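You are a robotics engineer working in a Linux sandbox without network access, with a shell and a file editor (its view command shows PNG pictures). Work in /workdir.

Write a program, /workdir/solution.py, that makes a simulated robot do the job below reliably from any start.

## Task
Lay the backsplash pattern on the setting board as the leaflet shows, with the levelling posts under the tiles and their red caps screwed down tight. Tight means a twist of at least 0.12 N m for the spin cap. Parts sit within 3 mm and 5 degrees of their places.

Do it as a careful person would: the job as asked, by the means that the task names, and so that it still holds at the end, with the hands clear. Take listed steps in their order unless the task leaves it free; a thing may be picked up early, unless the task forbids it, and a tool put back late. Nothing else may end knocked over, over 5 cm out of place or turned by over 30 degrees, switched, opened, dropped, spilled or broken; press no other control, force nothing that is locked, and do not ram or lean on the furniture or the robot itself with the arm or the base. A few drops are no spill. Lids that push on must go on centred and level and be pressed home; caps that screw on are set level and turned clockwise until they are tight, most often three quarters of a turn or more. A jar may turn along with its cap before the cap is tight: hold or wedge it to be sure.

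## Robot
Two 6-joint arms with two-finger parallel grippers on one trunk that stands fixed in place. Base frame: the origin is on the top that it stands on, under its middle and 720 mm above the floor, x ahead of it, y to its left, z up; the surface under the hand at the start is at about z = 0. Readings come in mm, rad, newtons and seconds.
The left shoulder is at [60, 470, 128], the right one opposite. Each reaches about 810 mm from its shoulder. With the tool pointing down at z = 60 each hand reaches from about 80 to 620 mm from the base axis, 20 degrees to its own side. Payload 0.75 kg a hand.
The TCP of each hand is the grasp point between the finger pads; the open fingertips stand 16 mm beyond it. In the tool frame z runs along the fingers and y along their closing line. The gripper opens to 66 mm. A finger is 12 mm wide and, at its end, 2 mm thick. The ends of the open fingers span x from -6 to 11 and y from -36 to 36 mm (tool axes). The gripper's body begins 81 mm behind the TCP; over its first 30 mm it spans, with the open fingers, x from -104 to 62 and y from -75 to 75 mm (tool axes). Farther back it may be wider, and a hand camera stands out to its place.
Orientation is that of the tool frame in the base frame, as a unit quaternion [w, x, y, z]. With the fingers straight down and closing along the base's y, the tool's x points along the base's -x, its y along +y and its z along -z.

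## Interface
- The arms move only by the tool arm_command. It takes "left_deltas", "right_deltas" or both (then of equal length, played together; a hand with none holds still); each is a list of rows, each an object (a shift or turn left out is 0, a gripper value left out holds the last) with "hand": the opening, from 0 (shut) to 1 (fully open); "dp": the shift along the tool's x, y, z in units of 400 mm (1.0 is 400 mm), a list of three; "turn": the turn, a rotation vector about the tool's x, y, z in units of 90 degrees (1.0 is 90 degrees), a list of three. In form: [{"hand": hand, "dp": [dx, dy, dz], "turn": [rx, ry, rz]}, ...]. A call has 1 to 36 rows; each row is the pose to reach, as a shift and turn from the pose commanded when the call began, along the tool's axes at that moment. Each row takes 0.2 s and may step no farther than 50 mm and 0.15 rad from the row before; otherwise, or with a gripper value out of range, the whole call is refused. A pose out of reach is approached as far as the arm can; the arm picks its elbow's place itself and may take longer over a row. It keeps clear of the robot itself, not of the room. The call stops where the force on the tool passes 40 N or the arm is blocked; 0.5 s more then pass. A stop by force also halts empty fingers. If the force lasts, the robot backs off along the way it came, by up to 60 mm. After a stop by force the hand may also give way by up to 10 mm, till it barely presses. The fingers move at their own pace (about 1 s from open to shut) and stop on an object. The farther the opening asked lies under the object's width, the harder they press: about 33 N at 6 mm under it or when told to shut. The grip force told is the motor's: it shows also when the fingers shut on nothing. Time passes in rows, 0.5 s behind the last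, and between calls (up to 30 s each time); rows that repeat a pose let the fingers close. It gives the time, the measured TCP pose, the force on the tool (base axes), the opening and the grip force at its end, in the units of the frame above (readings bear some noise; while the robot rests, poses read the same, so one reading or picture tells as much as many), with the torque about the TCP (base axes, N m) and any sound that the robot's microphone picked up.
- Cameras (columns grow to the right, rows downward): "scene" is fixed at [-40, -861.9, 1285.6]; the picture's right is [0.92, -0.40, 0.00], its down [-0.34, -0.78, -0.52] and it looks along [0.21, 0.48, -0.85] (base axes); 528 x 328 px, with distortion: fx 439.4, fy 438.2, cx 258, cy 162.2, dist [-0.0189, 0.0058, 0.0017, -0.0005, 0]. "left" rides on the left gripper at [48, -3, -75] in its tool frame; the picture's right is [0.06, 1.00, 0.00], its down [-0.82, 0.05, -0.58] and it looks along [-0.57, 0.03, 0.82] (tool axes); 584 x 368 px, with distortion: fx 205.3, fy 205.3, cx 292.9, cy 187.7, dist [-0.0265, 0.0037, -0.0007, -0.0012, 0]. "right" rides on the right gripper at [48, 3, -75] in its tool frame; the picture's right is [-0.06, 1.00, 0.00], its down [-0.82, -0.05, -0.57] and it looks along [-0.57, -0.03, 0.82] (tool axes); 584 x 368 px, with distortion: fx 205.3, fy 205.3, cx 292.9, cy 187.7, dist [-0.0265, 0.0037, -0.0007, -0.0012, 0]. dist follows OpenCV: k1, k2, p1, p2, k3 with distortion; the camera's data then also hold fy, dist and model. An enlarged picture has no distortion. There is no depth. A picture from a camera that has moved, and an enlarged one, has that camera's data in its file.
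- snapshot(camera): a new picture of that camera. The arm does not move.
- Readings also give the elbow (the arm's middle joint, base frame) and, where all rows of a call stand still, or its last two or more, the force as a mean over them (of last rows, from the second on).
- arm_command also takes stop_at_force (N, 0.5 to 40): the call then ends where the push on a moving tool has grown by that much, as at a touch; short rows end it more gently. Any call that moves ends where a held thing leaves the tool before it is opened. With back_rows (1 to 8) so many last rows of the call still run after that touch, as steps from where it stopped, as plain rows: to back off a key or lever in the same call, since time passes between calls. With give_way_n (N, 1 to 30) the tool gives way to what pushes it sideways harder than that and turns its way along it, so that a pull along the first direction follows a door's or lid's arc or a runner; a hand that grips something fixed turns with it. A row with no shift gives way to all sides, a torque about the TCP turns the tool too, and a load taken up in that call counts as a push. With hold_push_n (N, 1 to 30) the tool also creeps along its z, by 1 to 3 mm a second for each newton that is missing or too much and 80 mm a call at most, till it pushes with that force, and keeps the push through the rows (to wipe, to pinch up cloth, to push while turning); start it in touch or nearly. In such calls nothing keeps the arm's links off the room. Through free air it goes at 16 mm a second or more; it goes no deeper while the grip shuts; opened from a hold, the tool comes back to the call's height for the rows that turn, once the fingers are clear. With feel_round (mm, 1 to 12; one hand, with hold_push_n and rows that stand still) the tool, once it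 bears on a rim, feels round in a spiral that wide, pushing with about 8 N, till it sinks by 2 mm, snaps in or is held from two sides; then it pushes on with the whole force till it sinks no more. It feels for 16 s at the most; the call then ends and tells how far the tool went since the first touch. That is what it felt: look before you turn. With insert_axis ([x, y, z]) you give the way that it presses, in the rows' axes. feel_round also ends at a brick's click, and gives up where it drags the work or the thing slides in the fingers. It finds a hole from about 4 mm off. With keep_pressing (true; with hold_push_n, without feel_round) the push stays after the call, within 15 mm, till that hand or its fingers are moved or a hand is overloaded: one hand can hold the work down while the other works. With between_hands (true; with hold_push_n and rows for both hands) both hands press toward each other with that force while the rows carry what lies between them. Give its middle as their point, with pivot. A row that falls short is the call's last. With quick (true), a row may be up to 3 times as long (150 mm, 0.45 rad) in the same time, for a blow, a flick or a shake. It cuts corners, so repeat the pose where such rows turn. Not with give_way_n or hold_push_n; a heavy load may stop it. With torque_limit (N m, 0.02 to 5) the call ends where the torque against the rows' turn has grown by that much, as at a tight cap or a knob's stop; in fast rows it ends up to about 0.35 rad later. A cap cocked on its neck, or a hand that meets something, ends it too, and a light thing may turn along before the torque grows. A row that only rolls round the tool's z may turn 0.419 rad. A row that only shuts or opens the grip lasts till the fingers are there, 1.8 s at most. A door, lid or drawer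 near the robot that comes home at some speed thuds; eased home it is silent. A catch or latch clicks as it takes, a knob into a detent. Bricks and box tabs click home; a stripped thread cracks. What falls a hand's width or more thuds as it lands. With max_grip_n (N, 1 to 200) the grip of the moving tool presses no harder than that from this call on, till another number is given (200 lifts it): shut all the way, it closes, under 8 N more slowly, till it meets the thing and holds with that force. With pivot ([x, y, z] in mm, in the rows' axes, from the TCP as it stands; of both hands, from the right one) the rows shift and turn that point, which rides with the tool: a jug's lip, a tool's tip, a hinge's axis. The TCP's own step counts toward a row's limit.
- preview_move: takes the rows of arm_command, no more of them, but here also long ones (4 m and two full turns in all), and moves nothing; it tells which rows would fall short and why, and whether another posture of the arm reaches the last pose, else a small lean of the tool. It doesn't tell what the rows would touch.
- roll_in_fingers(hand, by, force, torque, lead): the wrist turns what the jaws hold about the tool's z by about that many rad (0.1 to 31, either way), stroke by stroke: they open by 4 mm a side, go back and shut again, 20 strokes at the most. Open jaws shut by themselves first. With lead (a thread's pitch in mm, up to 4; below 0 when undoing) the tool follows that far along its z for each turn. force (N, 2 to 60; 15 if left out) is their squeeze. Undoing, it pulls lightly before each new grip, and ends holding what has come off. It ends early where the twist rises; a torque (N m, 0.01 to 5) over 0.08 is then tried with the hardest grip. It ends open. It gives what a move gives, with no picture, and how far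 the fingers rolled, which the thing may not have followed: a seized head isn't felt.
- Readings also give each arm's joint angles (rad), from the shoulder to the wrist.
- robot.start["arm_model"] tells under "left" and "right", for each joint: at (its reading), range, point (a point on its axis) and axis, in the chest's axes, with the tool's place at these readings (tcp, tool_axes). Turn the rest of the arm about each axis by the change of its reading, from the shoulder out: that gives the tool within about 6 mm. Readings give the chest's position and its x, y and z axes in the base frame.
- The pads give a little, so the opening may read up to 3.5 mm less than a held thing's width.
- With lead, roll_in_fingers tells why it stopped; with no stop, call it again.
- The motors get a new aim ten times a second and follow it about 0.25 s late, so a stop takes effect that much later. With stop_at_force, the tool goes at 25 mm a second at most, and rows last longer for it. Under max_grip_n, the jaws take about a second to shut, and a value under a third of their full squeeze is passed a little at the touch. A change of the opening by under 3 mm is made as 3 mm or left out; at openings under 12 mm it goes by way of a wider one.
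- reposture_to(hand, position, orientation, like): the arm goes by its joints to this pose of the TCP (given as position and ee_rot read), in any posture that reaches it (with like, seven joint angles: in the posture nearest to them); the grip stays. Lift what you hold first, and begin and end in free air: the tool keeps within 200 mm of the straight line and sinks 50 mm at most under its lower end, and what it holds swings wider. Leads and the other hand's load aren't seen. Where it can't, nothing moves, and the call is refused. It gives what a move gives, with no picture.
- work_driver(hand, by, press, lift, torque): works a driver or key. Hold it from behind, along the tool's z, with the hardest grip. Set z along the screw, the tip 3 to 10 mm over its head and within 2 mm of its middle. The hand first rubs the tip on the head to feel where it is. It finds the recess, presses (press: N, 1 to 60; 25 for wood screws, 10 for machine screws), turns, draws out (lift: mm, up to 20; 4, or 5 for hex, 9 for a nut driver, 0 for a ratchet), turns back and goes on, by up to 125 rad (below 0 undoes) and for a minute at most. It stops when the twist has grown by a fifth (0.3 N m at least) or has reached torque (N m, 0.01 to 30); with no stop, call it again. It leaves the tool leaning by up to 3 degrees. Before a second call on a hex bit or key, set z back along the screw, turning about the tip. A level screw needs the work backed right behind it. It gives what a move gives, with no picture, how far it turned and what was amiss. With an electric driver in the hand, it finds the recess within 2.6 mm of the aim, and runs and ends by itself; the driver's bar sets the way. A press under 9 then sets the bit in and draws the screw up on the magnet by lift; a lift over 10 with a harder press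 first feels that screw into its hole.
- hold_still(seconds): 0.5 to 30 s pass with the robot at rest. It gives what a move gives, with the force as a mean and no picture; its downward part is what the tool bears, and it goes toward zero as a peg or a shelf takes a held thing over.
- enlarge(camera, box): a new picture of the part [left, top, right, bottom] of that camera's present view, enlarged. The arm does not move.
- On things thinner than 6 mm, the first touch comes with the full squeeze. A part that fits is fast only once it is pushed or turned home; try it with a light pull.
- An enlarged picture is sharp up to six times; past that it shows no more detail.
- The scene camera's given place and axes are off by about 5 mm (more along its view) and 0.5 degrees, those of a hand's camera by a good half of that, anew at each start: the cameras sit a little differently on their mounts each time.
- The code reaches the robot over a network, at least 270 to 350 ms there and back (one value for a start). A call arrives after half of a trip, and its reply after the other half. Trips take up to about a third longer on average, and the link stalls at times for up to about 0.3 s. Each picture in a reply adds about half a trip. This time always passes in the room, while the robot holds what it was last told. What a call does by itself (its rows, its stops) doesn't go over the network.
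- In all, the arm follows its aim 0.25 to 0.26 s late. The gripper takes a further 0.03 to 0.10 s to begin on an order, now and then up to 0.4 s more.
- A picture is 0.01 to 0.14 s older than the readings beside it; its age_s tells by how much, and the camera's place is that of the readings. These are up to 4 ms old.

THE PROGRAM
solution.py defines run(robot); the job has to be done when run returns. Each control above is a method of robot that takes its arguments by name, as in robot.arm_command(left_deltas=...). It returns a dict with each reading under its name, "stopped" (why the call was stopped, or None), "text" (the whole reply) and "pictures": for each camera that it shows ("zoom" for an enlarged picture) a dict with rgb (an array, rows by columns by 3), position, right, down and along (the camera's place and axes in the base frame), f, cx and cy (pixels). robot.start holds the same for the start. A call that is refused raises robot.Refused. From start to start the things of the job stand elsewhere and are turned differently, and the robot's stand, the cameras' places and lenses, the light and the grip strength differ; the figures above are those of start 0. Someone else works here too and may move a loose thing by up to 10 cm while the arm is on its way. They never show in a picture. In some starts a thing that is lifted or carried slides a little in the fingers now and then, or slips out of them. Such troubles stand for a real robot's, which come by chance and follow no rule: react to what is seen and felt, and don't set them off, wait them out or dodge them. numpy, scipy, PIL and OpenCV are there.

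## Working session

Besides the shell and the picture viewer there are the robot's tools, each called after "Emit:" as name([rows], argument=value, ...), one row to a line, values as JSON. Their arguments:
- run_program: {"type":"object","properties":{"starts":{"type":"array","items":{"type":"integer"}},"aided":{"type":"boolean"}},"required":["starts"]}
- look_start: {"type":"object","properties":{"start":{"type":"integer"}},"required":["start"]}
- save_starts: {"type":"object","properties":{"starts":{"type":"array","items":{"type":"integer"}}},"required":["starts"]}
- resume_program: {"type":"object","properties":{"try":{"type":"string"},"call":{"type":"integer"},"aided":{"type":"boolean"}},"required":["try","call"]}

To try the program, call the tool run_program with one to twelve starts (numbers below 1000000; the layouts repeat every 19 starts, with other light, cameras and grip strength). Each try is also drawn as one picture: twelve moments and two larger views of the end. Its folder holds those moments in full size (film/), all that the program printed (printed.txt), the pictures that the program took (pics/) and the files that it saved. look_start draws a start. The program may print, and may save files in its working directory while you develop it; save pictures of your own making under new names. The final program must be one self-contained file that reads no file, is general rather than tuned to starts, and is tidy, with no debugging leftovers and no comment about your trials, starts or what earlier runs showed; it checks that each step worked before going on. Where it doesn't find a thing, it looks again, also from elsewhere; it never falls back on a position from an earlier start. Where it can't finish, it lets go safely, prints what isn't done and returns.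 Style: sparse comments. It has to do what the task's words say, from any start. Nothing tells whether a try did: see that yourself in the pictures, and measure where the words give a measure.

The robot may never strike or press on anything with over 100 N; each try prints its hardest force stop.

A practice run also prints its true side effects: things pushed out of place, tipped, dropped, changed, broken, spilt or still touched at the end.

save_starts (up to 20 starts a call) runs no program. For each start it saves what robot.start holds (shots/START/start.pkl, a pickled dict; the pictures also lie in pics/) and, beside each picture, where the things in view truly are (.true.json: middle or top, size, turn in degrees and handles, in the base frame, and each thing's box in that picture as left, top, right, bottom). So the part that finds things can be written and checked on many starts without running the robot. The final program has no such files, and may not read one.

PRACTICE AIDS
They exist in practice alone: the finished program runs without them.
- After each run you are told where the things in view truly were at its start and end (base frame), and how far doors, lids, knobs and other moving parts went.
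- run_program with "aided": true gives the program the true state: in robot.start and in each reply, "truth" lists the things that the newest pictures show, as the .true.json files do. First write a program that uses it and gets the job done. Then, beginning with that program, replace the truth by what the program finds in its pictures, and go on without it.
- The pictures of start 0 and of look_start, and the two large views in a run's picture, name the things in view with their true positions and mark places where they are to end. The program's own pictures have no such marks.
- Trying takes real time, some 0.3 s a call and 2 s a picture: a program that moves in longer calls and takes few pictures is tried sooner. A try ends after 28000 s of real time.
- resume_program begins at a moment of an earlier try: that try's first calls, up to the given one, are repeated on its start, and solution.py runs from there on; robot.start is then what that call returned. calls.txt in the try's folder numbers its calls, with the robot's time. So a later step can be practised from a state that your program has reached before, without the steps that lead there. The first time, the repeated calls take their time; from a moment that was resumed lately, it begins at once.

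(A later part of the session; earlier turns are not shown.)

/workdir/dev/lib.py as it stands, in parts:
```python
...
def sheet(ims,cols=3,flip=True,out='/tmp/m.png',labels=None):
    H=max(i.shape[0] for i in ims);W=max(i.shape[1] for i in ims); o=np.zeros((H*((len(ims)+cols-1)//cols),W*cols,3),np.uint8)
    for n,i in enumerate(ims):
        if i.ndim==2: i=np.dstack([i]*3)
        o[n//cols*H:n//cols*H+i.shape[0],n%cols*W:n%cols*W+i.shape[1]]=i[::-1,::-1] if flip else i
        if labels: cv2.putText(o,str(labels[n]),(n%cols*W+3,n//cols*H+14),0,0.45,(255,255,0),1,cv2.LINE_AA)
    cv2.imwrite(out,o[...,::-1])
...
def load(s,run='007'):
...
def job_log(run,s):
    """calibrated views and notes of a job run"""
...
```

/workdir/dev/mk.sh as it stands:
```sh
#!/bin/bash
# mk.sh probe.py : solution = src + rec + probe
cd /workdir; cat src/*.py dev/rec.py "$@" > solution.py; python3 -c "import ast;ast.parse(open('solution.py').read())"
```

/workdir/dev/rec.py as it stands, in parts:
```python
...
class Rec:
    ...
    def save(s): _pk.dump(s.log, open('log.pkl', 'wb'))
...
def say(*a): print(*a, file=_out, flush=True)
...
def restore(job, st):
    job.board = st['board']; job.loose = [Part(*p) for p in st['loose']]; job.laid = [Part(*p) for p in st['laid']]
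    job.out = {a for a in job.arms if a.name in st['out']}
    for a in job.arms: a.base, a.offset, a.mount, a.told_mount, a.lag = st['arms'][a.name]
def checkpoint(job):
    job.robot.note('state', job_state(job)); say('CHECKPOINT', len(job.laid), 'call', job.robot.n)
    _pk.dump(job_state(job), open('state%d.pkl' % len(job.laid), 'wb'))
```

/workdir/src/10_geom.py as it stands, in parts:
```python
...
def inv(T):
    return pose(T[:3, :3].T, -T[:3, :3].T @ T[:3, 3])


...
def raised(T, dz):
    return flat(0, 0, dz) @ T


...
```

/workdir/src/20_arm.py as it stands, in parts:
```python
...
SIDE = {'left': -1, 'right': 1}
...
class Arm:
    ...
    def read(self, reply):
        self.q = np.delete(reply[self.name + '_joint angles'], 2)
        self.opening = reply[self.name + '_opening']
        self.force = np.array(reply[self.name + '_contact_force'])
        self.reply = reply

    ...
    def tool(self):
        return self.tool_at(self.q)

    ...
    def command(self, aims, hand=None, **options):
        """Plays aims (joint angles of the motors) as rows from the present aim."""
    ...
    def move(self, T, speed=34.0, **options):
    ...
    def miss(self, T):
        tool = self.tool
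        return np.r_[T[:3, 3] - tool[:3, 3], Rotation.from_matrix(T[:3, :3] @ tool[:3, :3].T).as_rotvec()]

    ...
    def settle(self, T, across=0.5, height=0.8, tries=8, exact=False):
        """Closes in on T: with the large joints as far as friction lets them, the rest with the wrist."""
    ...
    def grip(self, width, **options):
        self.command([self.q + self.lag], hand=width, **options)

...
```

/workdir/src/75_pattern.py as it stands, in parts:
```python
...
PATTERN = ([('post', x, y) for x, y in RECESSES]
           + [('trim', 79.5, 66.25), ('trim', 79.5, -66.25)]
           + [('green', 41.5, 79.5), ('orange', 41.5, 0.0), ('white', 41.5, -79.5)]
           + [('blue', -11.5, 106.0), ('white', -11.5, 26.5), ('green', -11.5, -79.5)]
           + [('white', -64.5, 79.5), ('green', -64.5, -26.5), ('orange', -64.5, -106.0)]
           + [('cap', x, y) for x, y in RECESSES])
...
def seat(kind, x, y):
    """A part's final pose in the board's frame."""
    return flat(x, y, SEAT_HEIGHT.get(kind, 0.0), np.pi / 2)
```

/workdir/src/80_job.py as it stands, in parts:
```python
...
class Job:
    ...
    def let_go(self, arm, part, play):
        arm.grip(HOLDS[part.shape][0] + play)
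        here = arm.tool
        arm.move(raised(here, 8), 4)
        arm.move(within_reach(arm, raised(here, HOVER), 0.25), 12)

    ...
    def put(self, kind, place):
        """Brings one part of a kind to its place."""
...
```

View /tmp/m.png

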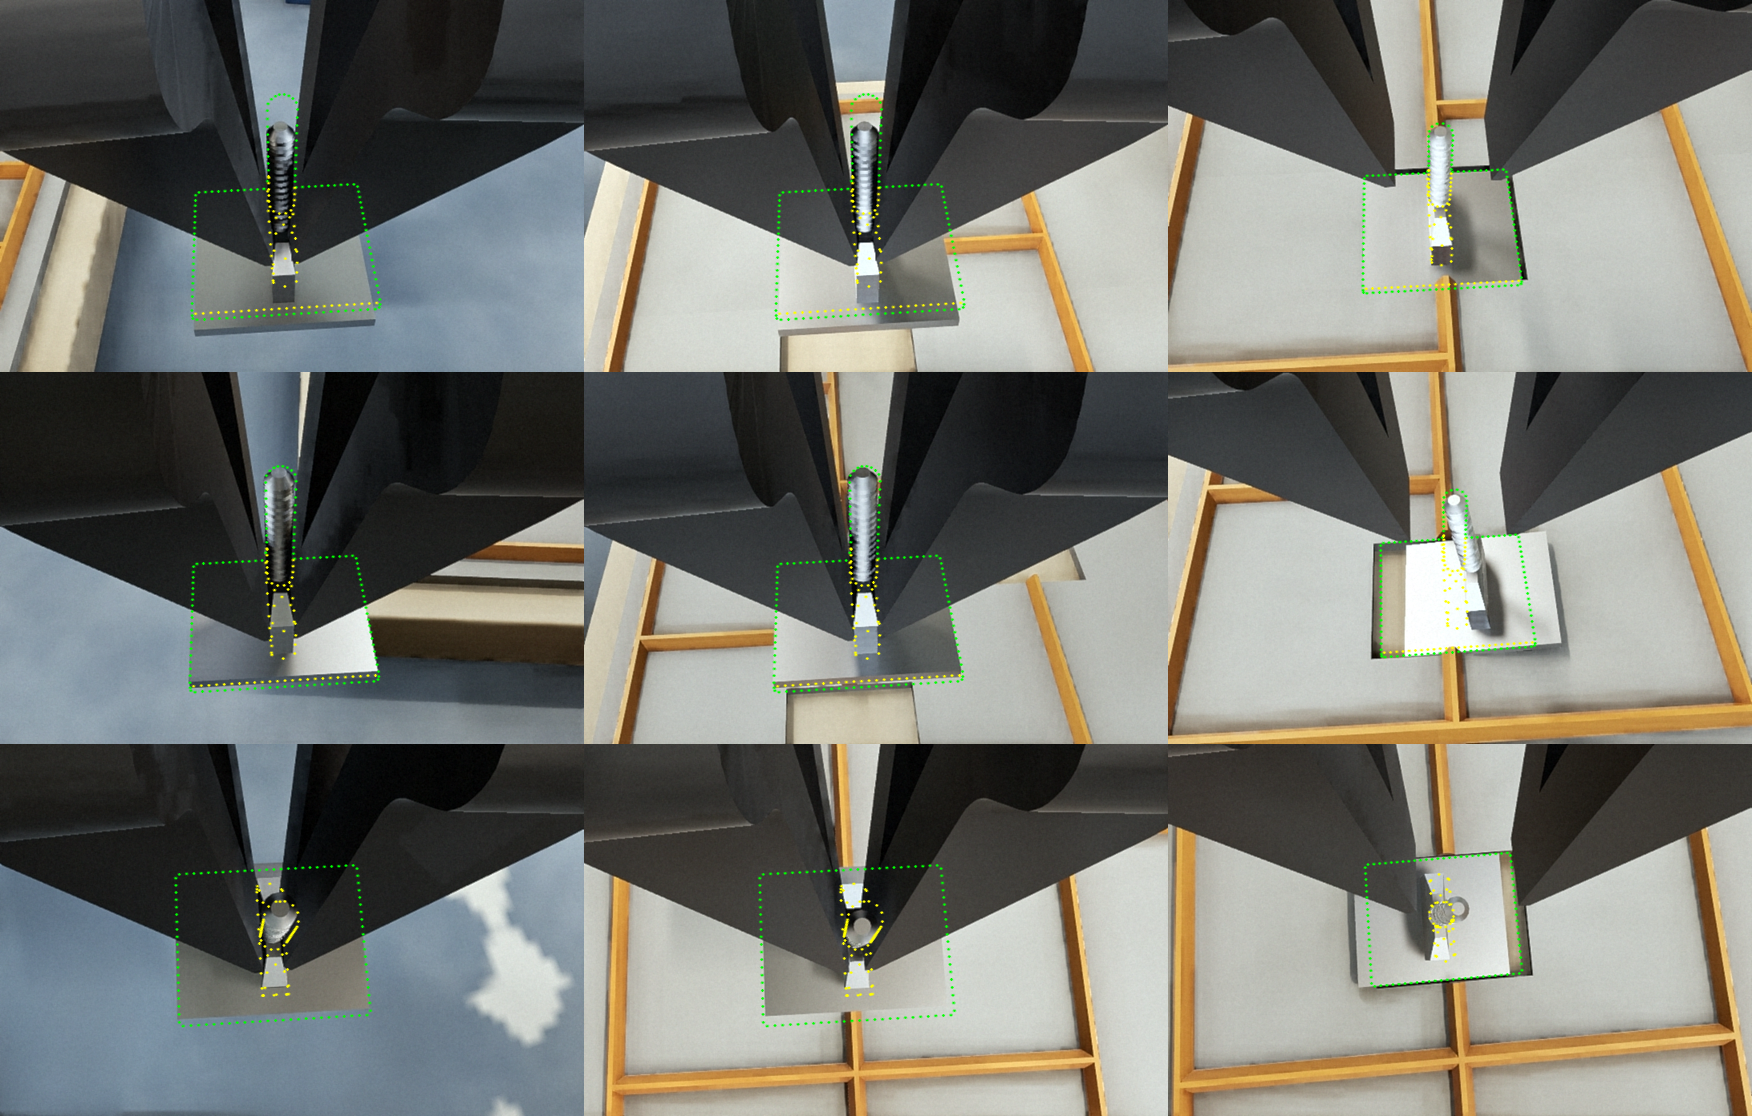

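```bash
cd /workdir; sed -n '/CHECKPOINT 8/,$p' runs/010_start3/out.txt | grep -vE "^(left_|right_)" | cut -c1-170 | head -70; echo ======; sed -n '/CHECKPOINT 8/,/CHECKPOINT 9/p;/CHECKPOINT 14/,$p' runs/010_start1/out.txt | grep -vE "^(left_|right_)" | cut -c1-170; echo =====; sed -n '/CHECKPOINT 3/,/CHECKPOINT 5/p' runs/010_start11/out.txt | cut -c1-170;  tail -22 runs/010_start11/out.txt | cut -c1-170 | head -6
```

```text
CHECKPOINT 8 call 322
667 blue [ 410 -232] right (0, 0.12) open 62.0 to [330  51] True
  inspect blue share 0.91 [ 0.51  0.11 -0.11  0.    0.   -0.79]
  pick miss [ 1.2  -1.77 -0.08] opening 47.1 force 32.8
  gone 0.0
stock [ 410.  -232.4] 9 [('gr', 226, 297, 0.89), ('gr', 175, -102, 0.53), ('wh', 277, -310, 0.95), ('wh', 297, 154, 0.94), ('or', 334, 450, 0.9), ('bl', 407, -234, 0.77),
714 blue [ 407 -234] right (0, 0.12) open 62.0 to [330  51] True
  inspect blue share 0.91 [ 0.2   0.16 -0.14  0.    0.   -1.11]
  pick miss [-0.16  0.58 -0.46] opening 46.7 force 33.1
  in hand share 0.81 [-0.55 -0.35 -0.15  0.06  0.57 -0.25] 46.7
  in hand share 0.94 [ 0.02 -0.25 -0.23 -0.01  0.2  -0.11] 46.7
  board 27 1.00 [-0.26  0.05  0.01 -0.   -0.    0.01]
  tile miss [-0.64  0.49 -0.47] [ 0.07 -0.44 -1.28] down [-0.1  -0.65 -3.76 -0.53  0.33 -0.18] [4.9 9.  2.8]
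  laid share 0.90 [-0.19  0.59  0.06  0.09 -0.32 -0.26]
CHECKPOINT 9 call 376
763 white [ 277 -310] right (0, 0.0) open 62.0 to [330 -27] True
  inspect white share 0.99 [ 0.09  0.37 -0.02  0.    0.    0.16]
  pick miss [-0.24  0.18 -0.28] opening 47.1 force 32.6
  in hand share 0.98 [ 0.1  -0.84  0.44  0.04 -0.34 -0.41] 47.1
  travel stopped time_s: 791.7
  gone 0.0
stock None 7 [('gr', 227, 298, 0.88), ('gr', 176, -102, 0.54), ('wh', 297, 154, 0.94), ('or', 334, 450, 0.91), ('ca', 373, -332, 0.83), ('ca', 482, -387, 0.8), ('ca', 183
829 white [297 154] left (0, 0.0) open 62.0 to [330 -27] True
  inspect white share 0.99 [-0.4   0.25  0.07  0.    0.01 -0.16]
  pick miss [0.84 0.64 0.02] opening 47.1 force 32.9
  in hand share 1.00 [ 0.    0.29 -0.52 -0.06  0.09  0.15] 47.1
  in hand share 0.84 [-0.03  0.   -0.1   0.02 -0.32 -0.03] 47.1
  board 45 1.00 [ 0.07  0.11 -0.05  0.    0.03  0.02]
  tile miss [ 0.03 -0.75  0.66] [-2.04  1.31 -5.95] down [ -3.22   1.63 -11.52   1.6    0.55  -0.17] [ 0.3  0.5 20.4]
  laid share 0.54 [-0.06  2.42  0.33 -0.2  -0.45  0.16]
CHECKPOINT 10 call 454
829 green [ 176 -102] right (0, 0.0) open 62.0 to [ 328 -133] True
  inspect green share 0.99 [-0.21  0.34  0.15 -0.   -0.    0.13]
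  pick miss [0.33 0.14 0.24] opening 47.1 force 32.7
  in hand share 0.96 [ 0.67 -0.79  0.71  0.1  -0.38  0.06] 47.1
  in hand share 0.98 [-0.03 -0.04  0.03 -0.02  0.19 -0.12] 47.1
  board 41 1.00 [-0.07  0.42 -0.12 -0.09 -0.01 -0.04]
  tile miss [0.13 0.11 0.13] [-0.69 -0.38  0.02] down [-1.64 -0.2  -0.19 -0.29  0.32  0.02] [2.  2.  9.5]
  laid share 0.98 [-0.56  0.56  0.02  0.05  0.06 -0.02]
CHECKPOINT 11 call 483
stock None 5 [('gr', 226, 297, 0.88), ('or', 334, 450, 0.9), ('ca', 373, -332, 0.82), ('ca', 482, -387, 0.81), ('ca', 182, 150, 0.77)]
Traceback (most recent call last):
  File "solution.py", line 1394, in run
    checkpoint(job); job.put(kind, seat(kind, x, y))
                     ~~~~~~~^^^^^^^^^^^^^^^^^^^^^^^^
  File "solution.py", line 1356, in put
    raise Trouble('a %s could not be brought to its place' % KINDS[kind].name)
<run_path>.Trouble: a long tile could not be brought to its place

======
CHECKPOINT 8 call 284
556 blue [ 535 -306] right (0, 0.0) open 62.0 to [110  72] False
  inspect blue share 0.74 [ 0.3  -1.28 -0.09  0.   -0.    0.07]
  pick miss [-0.25 -0.13 -0.03] opening 46.9 force 28.1
  in hand share 0.94 [-1.02 -0.02 -0.62  0.03  0.35 -0.08] 46.9
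  travel stopped time_s: 580.0
600 blue [110  70] left (0, 0.0) open 62.0 to [324 100] True
  inspect blue share 0.00 [-0.75 -0.36  0.   -0.   -0.   -0.78]
stock [110.62  70.78] 8 [('gr', 375, 327, 0.9), ('gr', 120, -136, 0.66), ('wh', 186, -288, 0.82), ('wh', 149, -17, 0.71), ('or', 458, 339, 0.87), ('ca', 384, -431, 0.85),
stock [110.62  70.78] 8 [('gr', 375, 327, 0.9), ('gr', 120, -136, 0.66), ('wh', 186, -288, 0.82), ('wh', 150, -17, 0.7), ('or', 458, 339, 0.87), ('ca', 384, -431, 0.85), 
stock None 9 [('gr', 375, 327, 0.9), ('gr', 119, -136, 0.64), ('wh', 186, -288, 0.84), ('wh', 149, -17, 0.82), ('or', 458, 338, 0.87), ('bl', 520, -263, 0.83), ('ca', 482
709 blue [ 520 -263] right (0, 0.0) open 62.0 to [110  72] False
  inspect blue share 0.93 [ 0.35 -0.54 -0.2   0.01 -0.   -0.13]
  pick miss [ 0.25  1.19 -0.06] opening 46.9 force 27.4
  in hand share 0.99 [ 0.19 -0.2  -0.52  0.04  0.81 -0.08] 46.9
758 blue [109  73] left (0, 0.0) open 62.0 to [324 100] True
  inspect blue share 0.90 [ 0.07  1.22 -0.17 -0.   -0.    0.38]
  pick miss [ 0.29 -0.65 -0.05] opening 46.9 force 27.9
  in hand share 0.60 [ 2.28  0.11 -0.06  0.01  1.1  -0.03] 46.9
  in hand share 0.53 [ 2.58  0.06 -0.73 -0.    0.76  0.02] 46.9
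  in hand share 0.29 [ 3.81  0.05  0.14 -0.01  0.89 -0.01] 46.9
  in hand share 0.66 [ 4.81  0.23 -3.22 -0.02  0.49 -0.11] 46.9
  board 108 1.00 [-0.24 -0.24 -0.02  0.07  0.01 -0.02]
  tile miss [ 0.25 -0.69  1.78] [ 0.07 -0.32  0.05] down [-0.42  0.47  0.31  0.22  0.03 -0.09] [ 2.3 -4.5  8. ]
  laid share 0.91 [-2.01  0.04  0.08 -0.13  0.55  0.01]
CHECKPOINT 9 call 398
CHECKPOINT 14 call 566
1118 cap [482 177] left (np.float64(-2.7), 0.0) open 40.4 to [296  47] True
  inspect cap share 0.91 [ 0.65  0.07 -0.05 -0.   -0.01 -0.  ]
  pick miss [ 0.31  0.14 -0.06] opening 23.8 force 28.3
  in hand share 0.55 [ 0.52  0.29  0.02 -0.12  0.17 -0.  ] 23.8
  in hand share 0.60 [ 1.    0.36 -0.86 -0.15  0.09  0.  ] 23.8
  in hand share 0.91 [ 0.08  0.57  0.   -0.23  0.03  0.  ] 23.8
  board 0 0.00 [0. 0. 0. 0. 0. 0.]
  cap above [ 0.18  0.36 -0.09]
  cap down 18 [ -0.38   1.11 -19.44   0.27  -0.1   -0.08] [ 1.5 -2.6  5.4]
  cap down 12 [ -1.39  -0.68 -11.94   0.14   0.26   0.22] [ 1.4 -2.7  5.5]
  cap down 6 [-0.44 -0.16 -8.76  0.02  0.01 -0.34] [-1.9  4.3  5.4]
  cap down 0 [-0.92  1.6  -4.62  0.47  0.13  0.21] [ 3.4 -7.2 15.5]
  rolled [-1.4   2.9  -2.59] time_s: 1198.0
ri
Traceback (most recent call last):
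  File "solution.py", line 1394, in run
    checkpoint(job); job.put(kind, seat(kind, x, y))
                     ~~~~~~~^^^^^^^^^^^^^^^^^^^^^^^^
  File "solution.py", line 1352, in put
    elif self.lay(part, held, give, place):
         ~~~~~~~~^^^^^^^^^^^^^^^^^^^^^^^^^
  File "solution.py", line 1274, in lay
    {POST: self.set_post, CAP: self.screw_cap}.get(shape, self.set_tile)(arm, part, held, board, place)
    ~~~~~~~~~~~~~~~~~~~~~~~~~~~~~~~~~~~~~~~~~~~~~~~~~~~~~~~~~~~~~~~~~~~~^^^^^^^^^^^^^^^^^^^^^^^^^^^^^^^
  File "solution.py", line 1333, in screw_cap
    self.let_go(arm, part, 14.0)
    ~~~~~~~~~~~^^^^^^^^^^^^^^^^^
  File "solution.py", line 1232, in let_go
    arm.move(raised(here, 8), 4)
    ~~~~~~~~^^^^^^^^^^^^^^^^^^^^
  File "solution.py", line 195, in move
    raise Trouble('a pose is out of reach')
<run_path>.Trouble: a pose is out of reach

=====
CHECKPOINT 3 call 150
252 trim [438 245] left (0, 0.0) open 32.0 to [418  61] True
  inspect trim share 0.97 [ 0.84 -0.03  0.08 -0.   -0.    0.07]
  pick miss [0.42 0.67 0.49] opening 17.1 force 25.9
  in hand share 0.58 [ 0.25  0.1   0.01 -0.02 -0.27 -0.52] 17.1
  in hand share 0.78 [ 6.62  0.5  -3.37 -0.14  0.67 -0.39] 17.1
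  in hand share 0.87 [ 0.01  0.15 -0.31 -0.01 -0.07  0.19] 17.1
  board 73 0.96 [ 0.16 -0.12 -0.19  0.03  0.02 -0.04]
  tile miss [0.8  0.17 1.74] [-0.34 -0.75  1.78] down [-0.6   0.12 -0.31  0.11  0.39  0.11] [ 3.5 -4.4  5.4]
  laid share 0.50 [-0.14  0.15  0.25  0.01 -0.25  0.72]
CHECKPOINT 4 call 172
252 trim [ 266 -255] right (0, 0.0) open 32.0 to [417 -70] True
  inspect trim share 0.99 [-0.98  0.14  0.07 -0.    0.    0.08]
  pick miss [-0.26 -0.91 -0.53] opening 17.1 force 26.0
  in hand share 0.91 [ 0.13 -0.52 -0.22  0.12 -0.05 -0.19] 17.1
  in hand share 0.91 [ 0.19 -0.12 -0.27 -0.   -0.2   0.02] 17.1
  board 6 0.86 [-0.04 -0.01  0.   -0.    0.   -0.  ]
  tile miss [0.15 1.23 2.62] [-0.16  0.84 -0.31] down [-0.1  -1.76 -1.91 -0.58 -0.   -0.33] [3.6 3.1 6. ]
  laid share 0.92 [ 0.12  1.2  -0.47 -0.16 -0.    0.66]
CHECKPOINT 5 call 195
  File "solution.py", line 1346, in put
    held = self.pick(part, take)
  File "solution.py", line 1196, in pick
    arm.settle(tool, 2.0, 0.7, 3)
    ~~~~~~~~~~^^^^^^^^^^^^^^^^^^^
  File "solution.py", line 234, in settle
```

```bash
cd /workdir; cat > /tmp/a.py <<'E'
exec(open('/workdir/dev/lib.py').read())
for s in (14,3,1,11):
    log=pickle.load(open(f'/workdir/runs/010_start{s}/log.pkl','rb')); t0=None; prev=None
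    for i,(n,k,r) in enumerate(log):
        if n=='arm_command':
            h='left' if 'left_deltas' in k else 'right'; rows=k[h+'_deltas']
            if rows[0].get('hand')==0: t0=r['time_s']; p0=np.array(r[h+'_position']); w=r[h+'_opening']
            if t0 and (r['stopped'] or (r[h+'_opening']<1 and prev[h+'_opening']>1)):
                print(s,i,'dt %.1f'%(r['time_s']-t0),'w',w,'rows',len(rows),'moved',np.array(r[h+'_position'])-p0,r['stopped'],r[h+'_opening'],[l for l in r['text'].split('\n') if 'sound' in l or 'heard' in l])
        if n!='note' and 'left_opening' in r:
            if n!='arm_command' and prev and any(abs(r[h+'_opening']-prev[h+'_opening'])>2 for h in SIDE): print(s,i,n,'dt %.1f'%(r['time_s']-(t0 or 0)),'opening change',[(prev[h+'_opening'],r[h+'_opening']) for h in SIDE])
            prev=r
        if n!='note' and any(w in r.get('text','') for w in('sound','thud','click','crack')): print(s,i,n,[l for l in r['text'].split('\n') if any(w in l for w in('sound','thud','click','crack'))])
print([ (n,list(r)) for n,k,r in log if n=='enlarge'][0])
E
python3 /tmp/a.py
```

```text
14 399 dt 22.1 w 47.4 rows 6 moved [  97.8 -277.4   27. ] stopped in row 5 (left hand): the held thing left the tool; the commanded pose is now the measured one 0.0 []
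14 480 dt 6.8 w 47.4 rows 5 moved [-0.6  0.9 83.8] stopped in row 4 (left hand): the held thing left the tool; the commanded pose is now the measured one 0.0 []
14 659 roll_in_fingers dt 88.6 opening change [(66.0, 66.0), (24.0, 66.0)]
14 708 roll_in_fingers dt 85.3 opening change [(66.0, 66.0), (23.1, 65.4)]
3 388 dt 4.5 w 47.1 rows 6 moved [-0.7 -1.3 46.3] stopped in row 6 (right hand): the held thing left the tool; the commanded pose is now the measured one 0.0 []
3 451 dt 12.7 w 47.1 rows 4 moved [ 52.7 283.2  66.6] stopped in row 4 (right hand): the held thing left the tool; the commanded pose is now the measured one 0.0 []
1 180 dt 33.1 w 2.6 rows 2 moved [-94.1 255.5  22.2] stopped in row 2 (right hand): it sank and bears again, or is held from two sides; the commanded pose is now the measured one 2.6 []
1 212 dt 25.1 w 17.2 rows 6 moved [  -7.6 -437.8   22.6] stopped in row 3 (left hand): the held thing left the tool; the commanded pose is now the measured one 18.2 []
1 350 dt 8.4 w 46.9 rows 24 moved [-35.4  85.9  91. ] stopped in row 4 (right hand): the held thing left the tool; the commanded pose is now the measured one 0.0 ['heard: thud']
1 350 arm_command ['heard: thud']
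1 592 dt 4.2 w 46.9 rows 6 moved [-0.6  0.7 48. ] stopped in row 6 (left hand): the held thing left the tool; the commanded pose is now the measured one 0.0 []
('enlarge', ['stopped', 'text', '3.45 times; it has an f, cx and cy of its own', 'truth', 'pictures'])
```

```bash
cd /workdir; cat > /tmp/a.py <<'E'
exec(open('/workdir/dev/lib.py').read())
log,arms,B,notes,views=job_log('010',14)
for i in list(range(614,627))+list(range(652,665)):
    n,k,r=log[i]
    if n=='note': continue
    tr=r.get('truth'); 
    if isinstance(tr,dict): print(list(tr)); tr=tr.get('things')
    h='left' if i<640 else 'right'
    print(i,n,r.get('time_s'),r.get(h+'_wrist_torque'),r.get(h+'_joint angles',[0])[-1],r.get(h+'_position'),[t for t in tr or [] if 'cap' in t['name'] and t['centre'][2]>40][:2])
ims=[v.rgb for v in views if 605<v.index<640]
sheet(ims[:6],3)
E
python3 /tmp/a.py | cut -c1-420; grep -n "" runs/010_start14/calls.txt | sed -n '509,514p' | cut -c1-200
```

```text
614 arm_command 1054.2 [0.05, 0.21, 0.05] -0.202 [307.1, 59.5, 84.7] []
615 arm_command 1055.5 [0.34, 0.06, 0.01] -0.202 [306.9, 58.5, 85.6] []
616 arm_command 1056.7 [-0.37, -0.06, -0.01] -0.201 [307.5, 57.8, 85.4] []
617 arm_command 1058.8 [0.27, 0.2, 0.04] -0.199 [307.4, 58.4, 80.9] []
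618 arm_command 1060.8 [0.36, 0.08, -0.04] -0.197 [306.6, 59.4, 72.1] []
619 arm_command 1062.9 [0.32, 0.11, 0.02] -0.195 [306.7, 59.2, 65.9] []
620 arm_command 1064.8 [0.28, 0.18, 0.0] -0.195 [306.9, 59.1, 65.9] []
622 snapshot None None 0 None []
623 roll_in_fingers 1115.2 [-0.1, -0.16, 0.01] -2.601 [307.3, 58.5, 67.9] []
624 arm_command 1116.6 [-0.25, -0.28, -0.02] -2.613 [307.2, 58.4, 67.9] []
625 arm_command 1118.5 [-0.38, -0.09, 0.03] -2.621 [306.9, 58.7, 79.1] []
626 arm_command 1120.5 [-0.37, -0.14, -0.05] -2.618 [307.4, 57.6, 112.4] []
652 arm_command 1158.2 [0.25, -0.26, 0.08] -0.188 [306.6, -105.9, 91.6] [{'name': 'spin cap', 'centre': [302.0, -106.0, 74.0], 'size': [38.0, 38.0, 30.0], 'yaw': 173.0, 'tilt': 1, 'foot_top_z': [59.0, 89.0]}]
653 arm_command 1160.3 [-0.22, 0.26, 0.01] -0.185 [307.1, -105.3, 86.9] [{'name': 'spin cap', 'centre': [303.0, -105.0, 69.0], 'size': [38.0, 38.0, 30.0], 'yaw': 173.0, 'tilt': 0, 'foot_top_z': [54.0, 84.0]}]
654 arm_command 1162.4 [-0.35, 0.13, 0.02] -0.176 [305.7, -105.8, 78.5] [{'name': 'spin cap', 'centre': [301.0, -106.0, 61.0], 'size': [38.0, 38.0, 30.0], 'yaw': 172.0, 'tilt': 0, 'foot_top_z': [46.0, 76.0]}]
655 arm_command 1164.3 [-0.23, 0.27, -0.1] -0.19 [306.1, -105.1, 74.2] [{'name': 'spin cap', 'centre': [302.0, -105.0, 57.0], 'size': [38.0, 38.0, 30.0], 'yaw': 173.0, 'tilt': 0, 'foot_top_z': [41.0, 72.0]}]
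656 arm_command 1166.3 [-0.24, 0.31, -0.09] -0.182 [306.9, -104.5, 71.7] [{'name': 'spin cap', 'centre': [303.0, -105.0, 54.0], 'size': [38.0, 38.0, 30.0], 'yaw': 174.0, 'tilt': 1, 'foot_top_z': [39.0, 70.0]}]
658 snapshot None None 0 None [{'name': 'spin cap', 'centre': [303.0, -105.0, 54.0], 'size': [38.0, 38.0, 30.0], 'yaw': 174.0, 'tilt': 1, 'foot_top_z': [39.0, 70.0]}]
659 roll_in_fingers 1227.3 [0.08, 0.12, -0.08] 3.014 [309.5, -108.5, 55.7] [{'name': 'spin cap', 'centre': [303.0, -106.0, 53.0], 'size': [38.0, 38.0, 30.0], 'yaw': -42.0, 'tilt': 0, 'foot_top_z': [38.0, 68.0]}]
660 roll_in_fingers 1306.6 [-0.32, 0.09, 0.09] 2.457 [307.9, -107.4, 56.2] [{'name': 'spin cap', 'centre': [303.0, -105.0, 53.0], 'size': [38.0, 38.0, 30.0], 'yaw': -168.0, 'tilt': 0, 'foot_top_z': [38.0, 68.0]}]
661 arm_command 1308.0 [-0.32, 0.1, 0.03] 2.457 [308.2, -107.0, 55.7] [{'name': 'spin cap', 'centre': [303.0, -105.0, 53.0], 'size': [38.0, 38.0, 30.0], 'yaw': -168.0, 'tilt': 0, 'foot_top_z': [38.0, 68.0]}]
662 arm_command 1309.9 [0.28, -0.14, 0.0] 2.457 [307.9, -106.8, 67.0] [{'name': 'spin cap', 'centre': [303.0, -105.0, 53.0], 'size': [38.0, 38.0, 30.0], 'yaw': -168.0, 'tilt': 0, 'foot_top_z': [38.0, 68.0]}]
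663 arm_command 1312.0 [0.22, -0.24, 0.04] 2.461 [308.4, -106.9, 100.4] [{'name': 'spin cap', 'centre': [303.0, -105.0, 53.0], 'size': [38.0, 38.0, 30.0], 'yaw': -168.0, 'tilt': 0, 'foot_top_z': [38.0, 68.0]}]
664 enlarge None None 0 None [{'name': 'spin cap', 'centre': [303.0, -105.0, 53.0], 'size': [38.0, 38.0, 30.0], 'yaw': -168.0, 'tilt': 0, 'foot_top_z': [38.0, 68.0]}]
509:509 1018.3 s arm_command
510:510 1020.6 s arm_command
511:511 1021.0 s enlarge
512:512 1026.9 s arm_command
513:513 1032.0 s arm_command
514:514 1032.4 s enlarge
```

View /tmp/m.png

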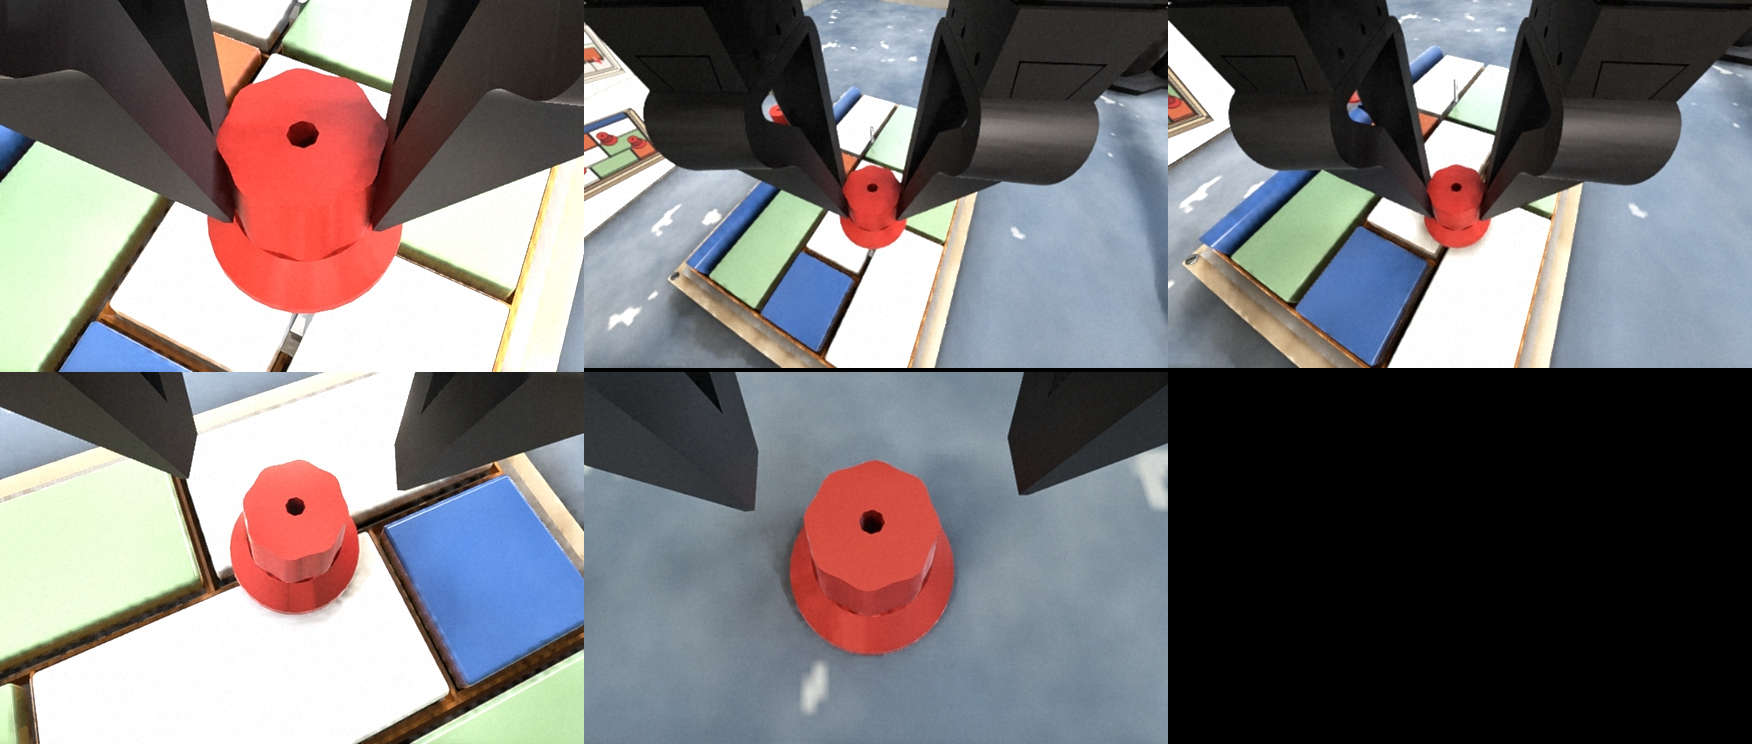

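```bash
cd /workdir
cat > dev/e1.py <<'E'
def cap_truth(arm):
    return [(t['centre'], t['yaw'], t['tilt'], {k: v for k, v in t.items() if k not in ('name','centre','size','yaw','tilt','foot_top_z')}) for t in arm.reply.get('truth') or [] if 'cap' in t['name'] and np.hypot(*(np.array(t['centre'][:2]) - arm.tool[:2, 3])) < 20]
def extra(arm): return [l for l in arm.reply['text'].split('\n') if not l.startswith(('left', 'right', 'chest', 'time'))]
def roll(arm, by, step, **o):
    n = max(1, int(np.ceil(abs(by) / step))); s = SIDE[arm.name]; a = arm.q + arm.lag
    return arm.command([a + np.eye(6)[5] * s * by * (i + 1) / n for i in range(n)], **o)
def screw_cap(self, arm, part, held, board, place):
    goal = board @ place @ inv(held); s = SIDE[arm.name]
    rep = lambda w: say('   ', w, 't %.0f q5 %.3f lag %.3f' % (arm.reply['time_s'], s * arm.q[5], s * arm.lag[5]), 'tz', arm.reply[arm.name + '_wrist_torque'], -arm.miss(goal)[:3], 'f', arm.force[2], 'o', arm.opening, cap_truth(arm), extra(arm))
    arm.move(raised(goal, 25), 12); arm.settle(raised(goal, 25), 0.7, 1.5, 3)
    arm.move(raised(goal, 0), 4); rep('down')
    for stroke in range(9):
        ok = True
        while ok and s * arm.q[5] < 2.5:
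            ok = roll(arm, min(1.8, 2.7 - s * arm.q[5]), 0.2, torque_limit=0.12); rep('turn')
        if not ok:
            for i in range(10):
                if s * arm.q[5] > 2.95: break
                roll(arm, 0.05, 0.05); rep('  creep')
                if abs(arm.reply[arm.name + '_wrist_torque'][2]) > (0.35, 0.6, 2)[len(self.laid) - 14]: break
            else: ok = True
            if not ok and s * arm.q[5] < 2.95: break
        arm.grip(36); rep('open')
        roll(arm, -2.7 - s * arm.q[5], 0.4); rep('back')
        arm.grip(0); rep('shut')
    arm.grip(40); rep('end')
    roll(arm, -s * arm.q[5], 0.4)
    self.let_go(arm, part, 14.0)
Job.screw_cap = screw_cap
def run(robot):
    robot = Rec(robot)
    try:
        robot.start.setdefault('pictures', {})
        first = _pk.load(open('/workdir/shots/14/start.pkl', 'rb')); now = robot.start
        robot.start = first; job = Job(robot); restore(job, _pk.load(open('/workdir/runs/010_start14/state14.pkl', 'rb')))
        r = robot.hold_still(seconds=0.5)
        for a in job.arms: a.read(r)
        for kind, x, y in PATTERN[14:]:
            checkpoint(job); job.put(kind, seat(kind, x, y))
    except Exception as e:
        say(_tb.format_exc()); print('FAIL', repr(e)[:200])
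    finally:
        robot.save(); print('real', round(_tm.time() - robot.t0))
E
dev/mk.sh dev/e1.py
```

```text
(no output)
```

Emit:
resume_program(try="010_start14", call=511, aided=true)

```text
start 14: the program ran to its end; ended at 1521 s after 303 calls; force stops 0; side effects: none; picture: runs/011_start14/film.png
truly, at the start (base frame, mm): white long tile middle [233.0, 299.0, 6.0], turned -167.0 degrees; green long tile middle [259.0, -226.0, 6.0], turned 132.0 degrees; orange square tile middle [502.0, 57.0, 6.0], turned 154.0 degrees; blue square tile middle [188.0, -72.0, 6.0], turned 143.0 degrees; white long tile middle [382.0, -333.0, 6.0], turned -21.0 degrees; green long tile middle [364.0, 323.0, 6.0], turned -89.0 degrees; green long tile middle [512.0, 283.0, 6.0], turned -36.0 degrees; orange square tile middle [131.0, 71.0, 6.0], turned 75.0 degrees; white long tile middle [217.0, -402.0, 6.0], turned 57.0 degrees; blue pencil trim middle [473.0, 432.0, 10.0], turned -28.0 degrees; blue pencil trim middle [534.0, -260.0, 10.0], turned -97.0 degrees; levelling post middle [393.0, -192.0, 18.0], turned 4.0 degrees; levelling post middle [467.0, -153.0, 18.0], turned -174.0 degrees; levelling post middle [651.0, -302.0, 18.0], turned 76.0 degrees; spin cap middle [498.0, -56.0, 15.0], turned 155.0 degrees; spin cap middle [337.0, -472.0, 15.0], turned 105.0 degrees
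truly, at the end (base frame, mm): white long tile middle [329.0, 26.0, 28.0], turned 90.0 degrees; green long tile middle [328.0, -80.0, 28.0], turned 90.0 degrees; orange square tile middle [276.0, -106.0, 28.0], turned 1.0 degrees; blue square tile middle [329.0, 106.0, 28.0], turned 91.0 degrees; white long tile middle [276.0, 80.0, 28.0], turned 90.0 degrees; green long tile middle [382.0, 79.0, 28.0], turned -90.0 degrees; green long tile middle [275.0, -26.0, 28.0], turned -90.0 degrees; orange square tile middle [382.0, 1.0, 28.0], turned 90.0 degrees; white long tile middle [381.0, -80.0, 28.0], turned 90.0 degrees; blue pencil trim middle [420.0, 66.0, 32.0], turned -90.0 degrees; blue pencil trim middle [420.0, -66.0, 32.0], turned -90.0 degrees; levelling post middle [302.0, 54.0, 37.0], turned 90.0 degrees; levelling post middle [355.0, -53.0, 37.0], turned 87.0 degrees; spin cap middle [355.0, -53.0, 49.0], turned 132.0 degrees; spin cap middle [302.0, -106.0, 49.0], turned 164.0 degrees; spin cap middle [302.0, 54.0, 49.0], turned 153.0 degrees
real 945
```

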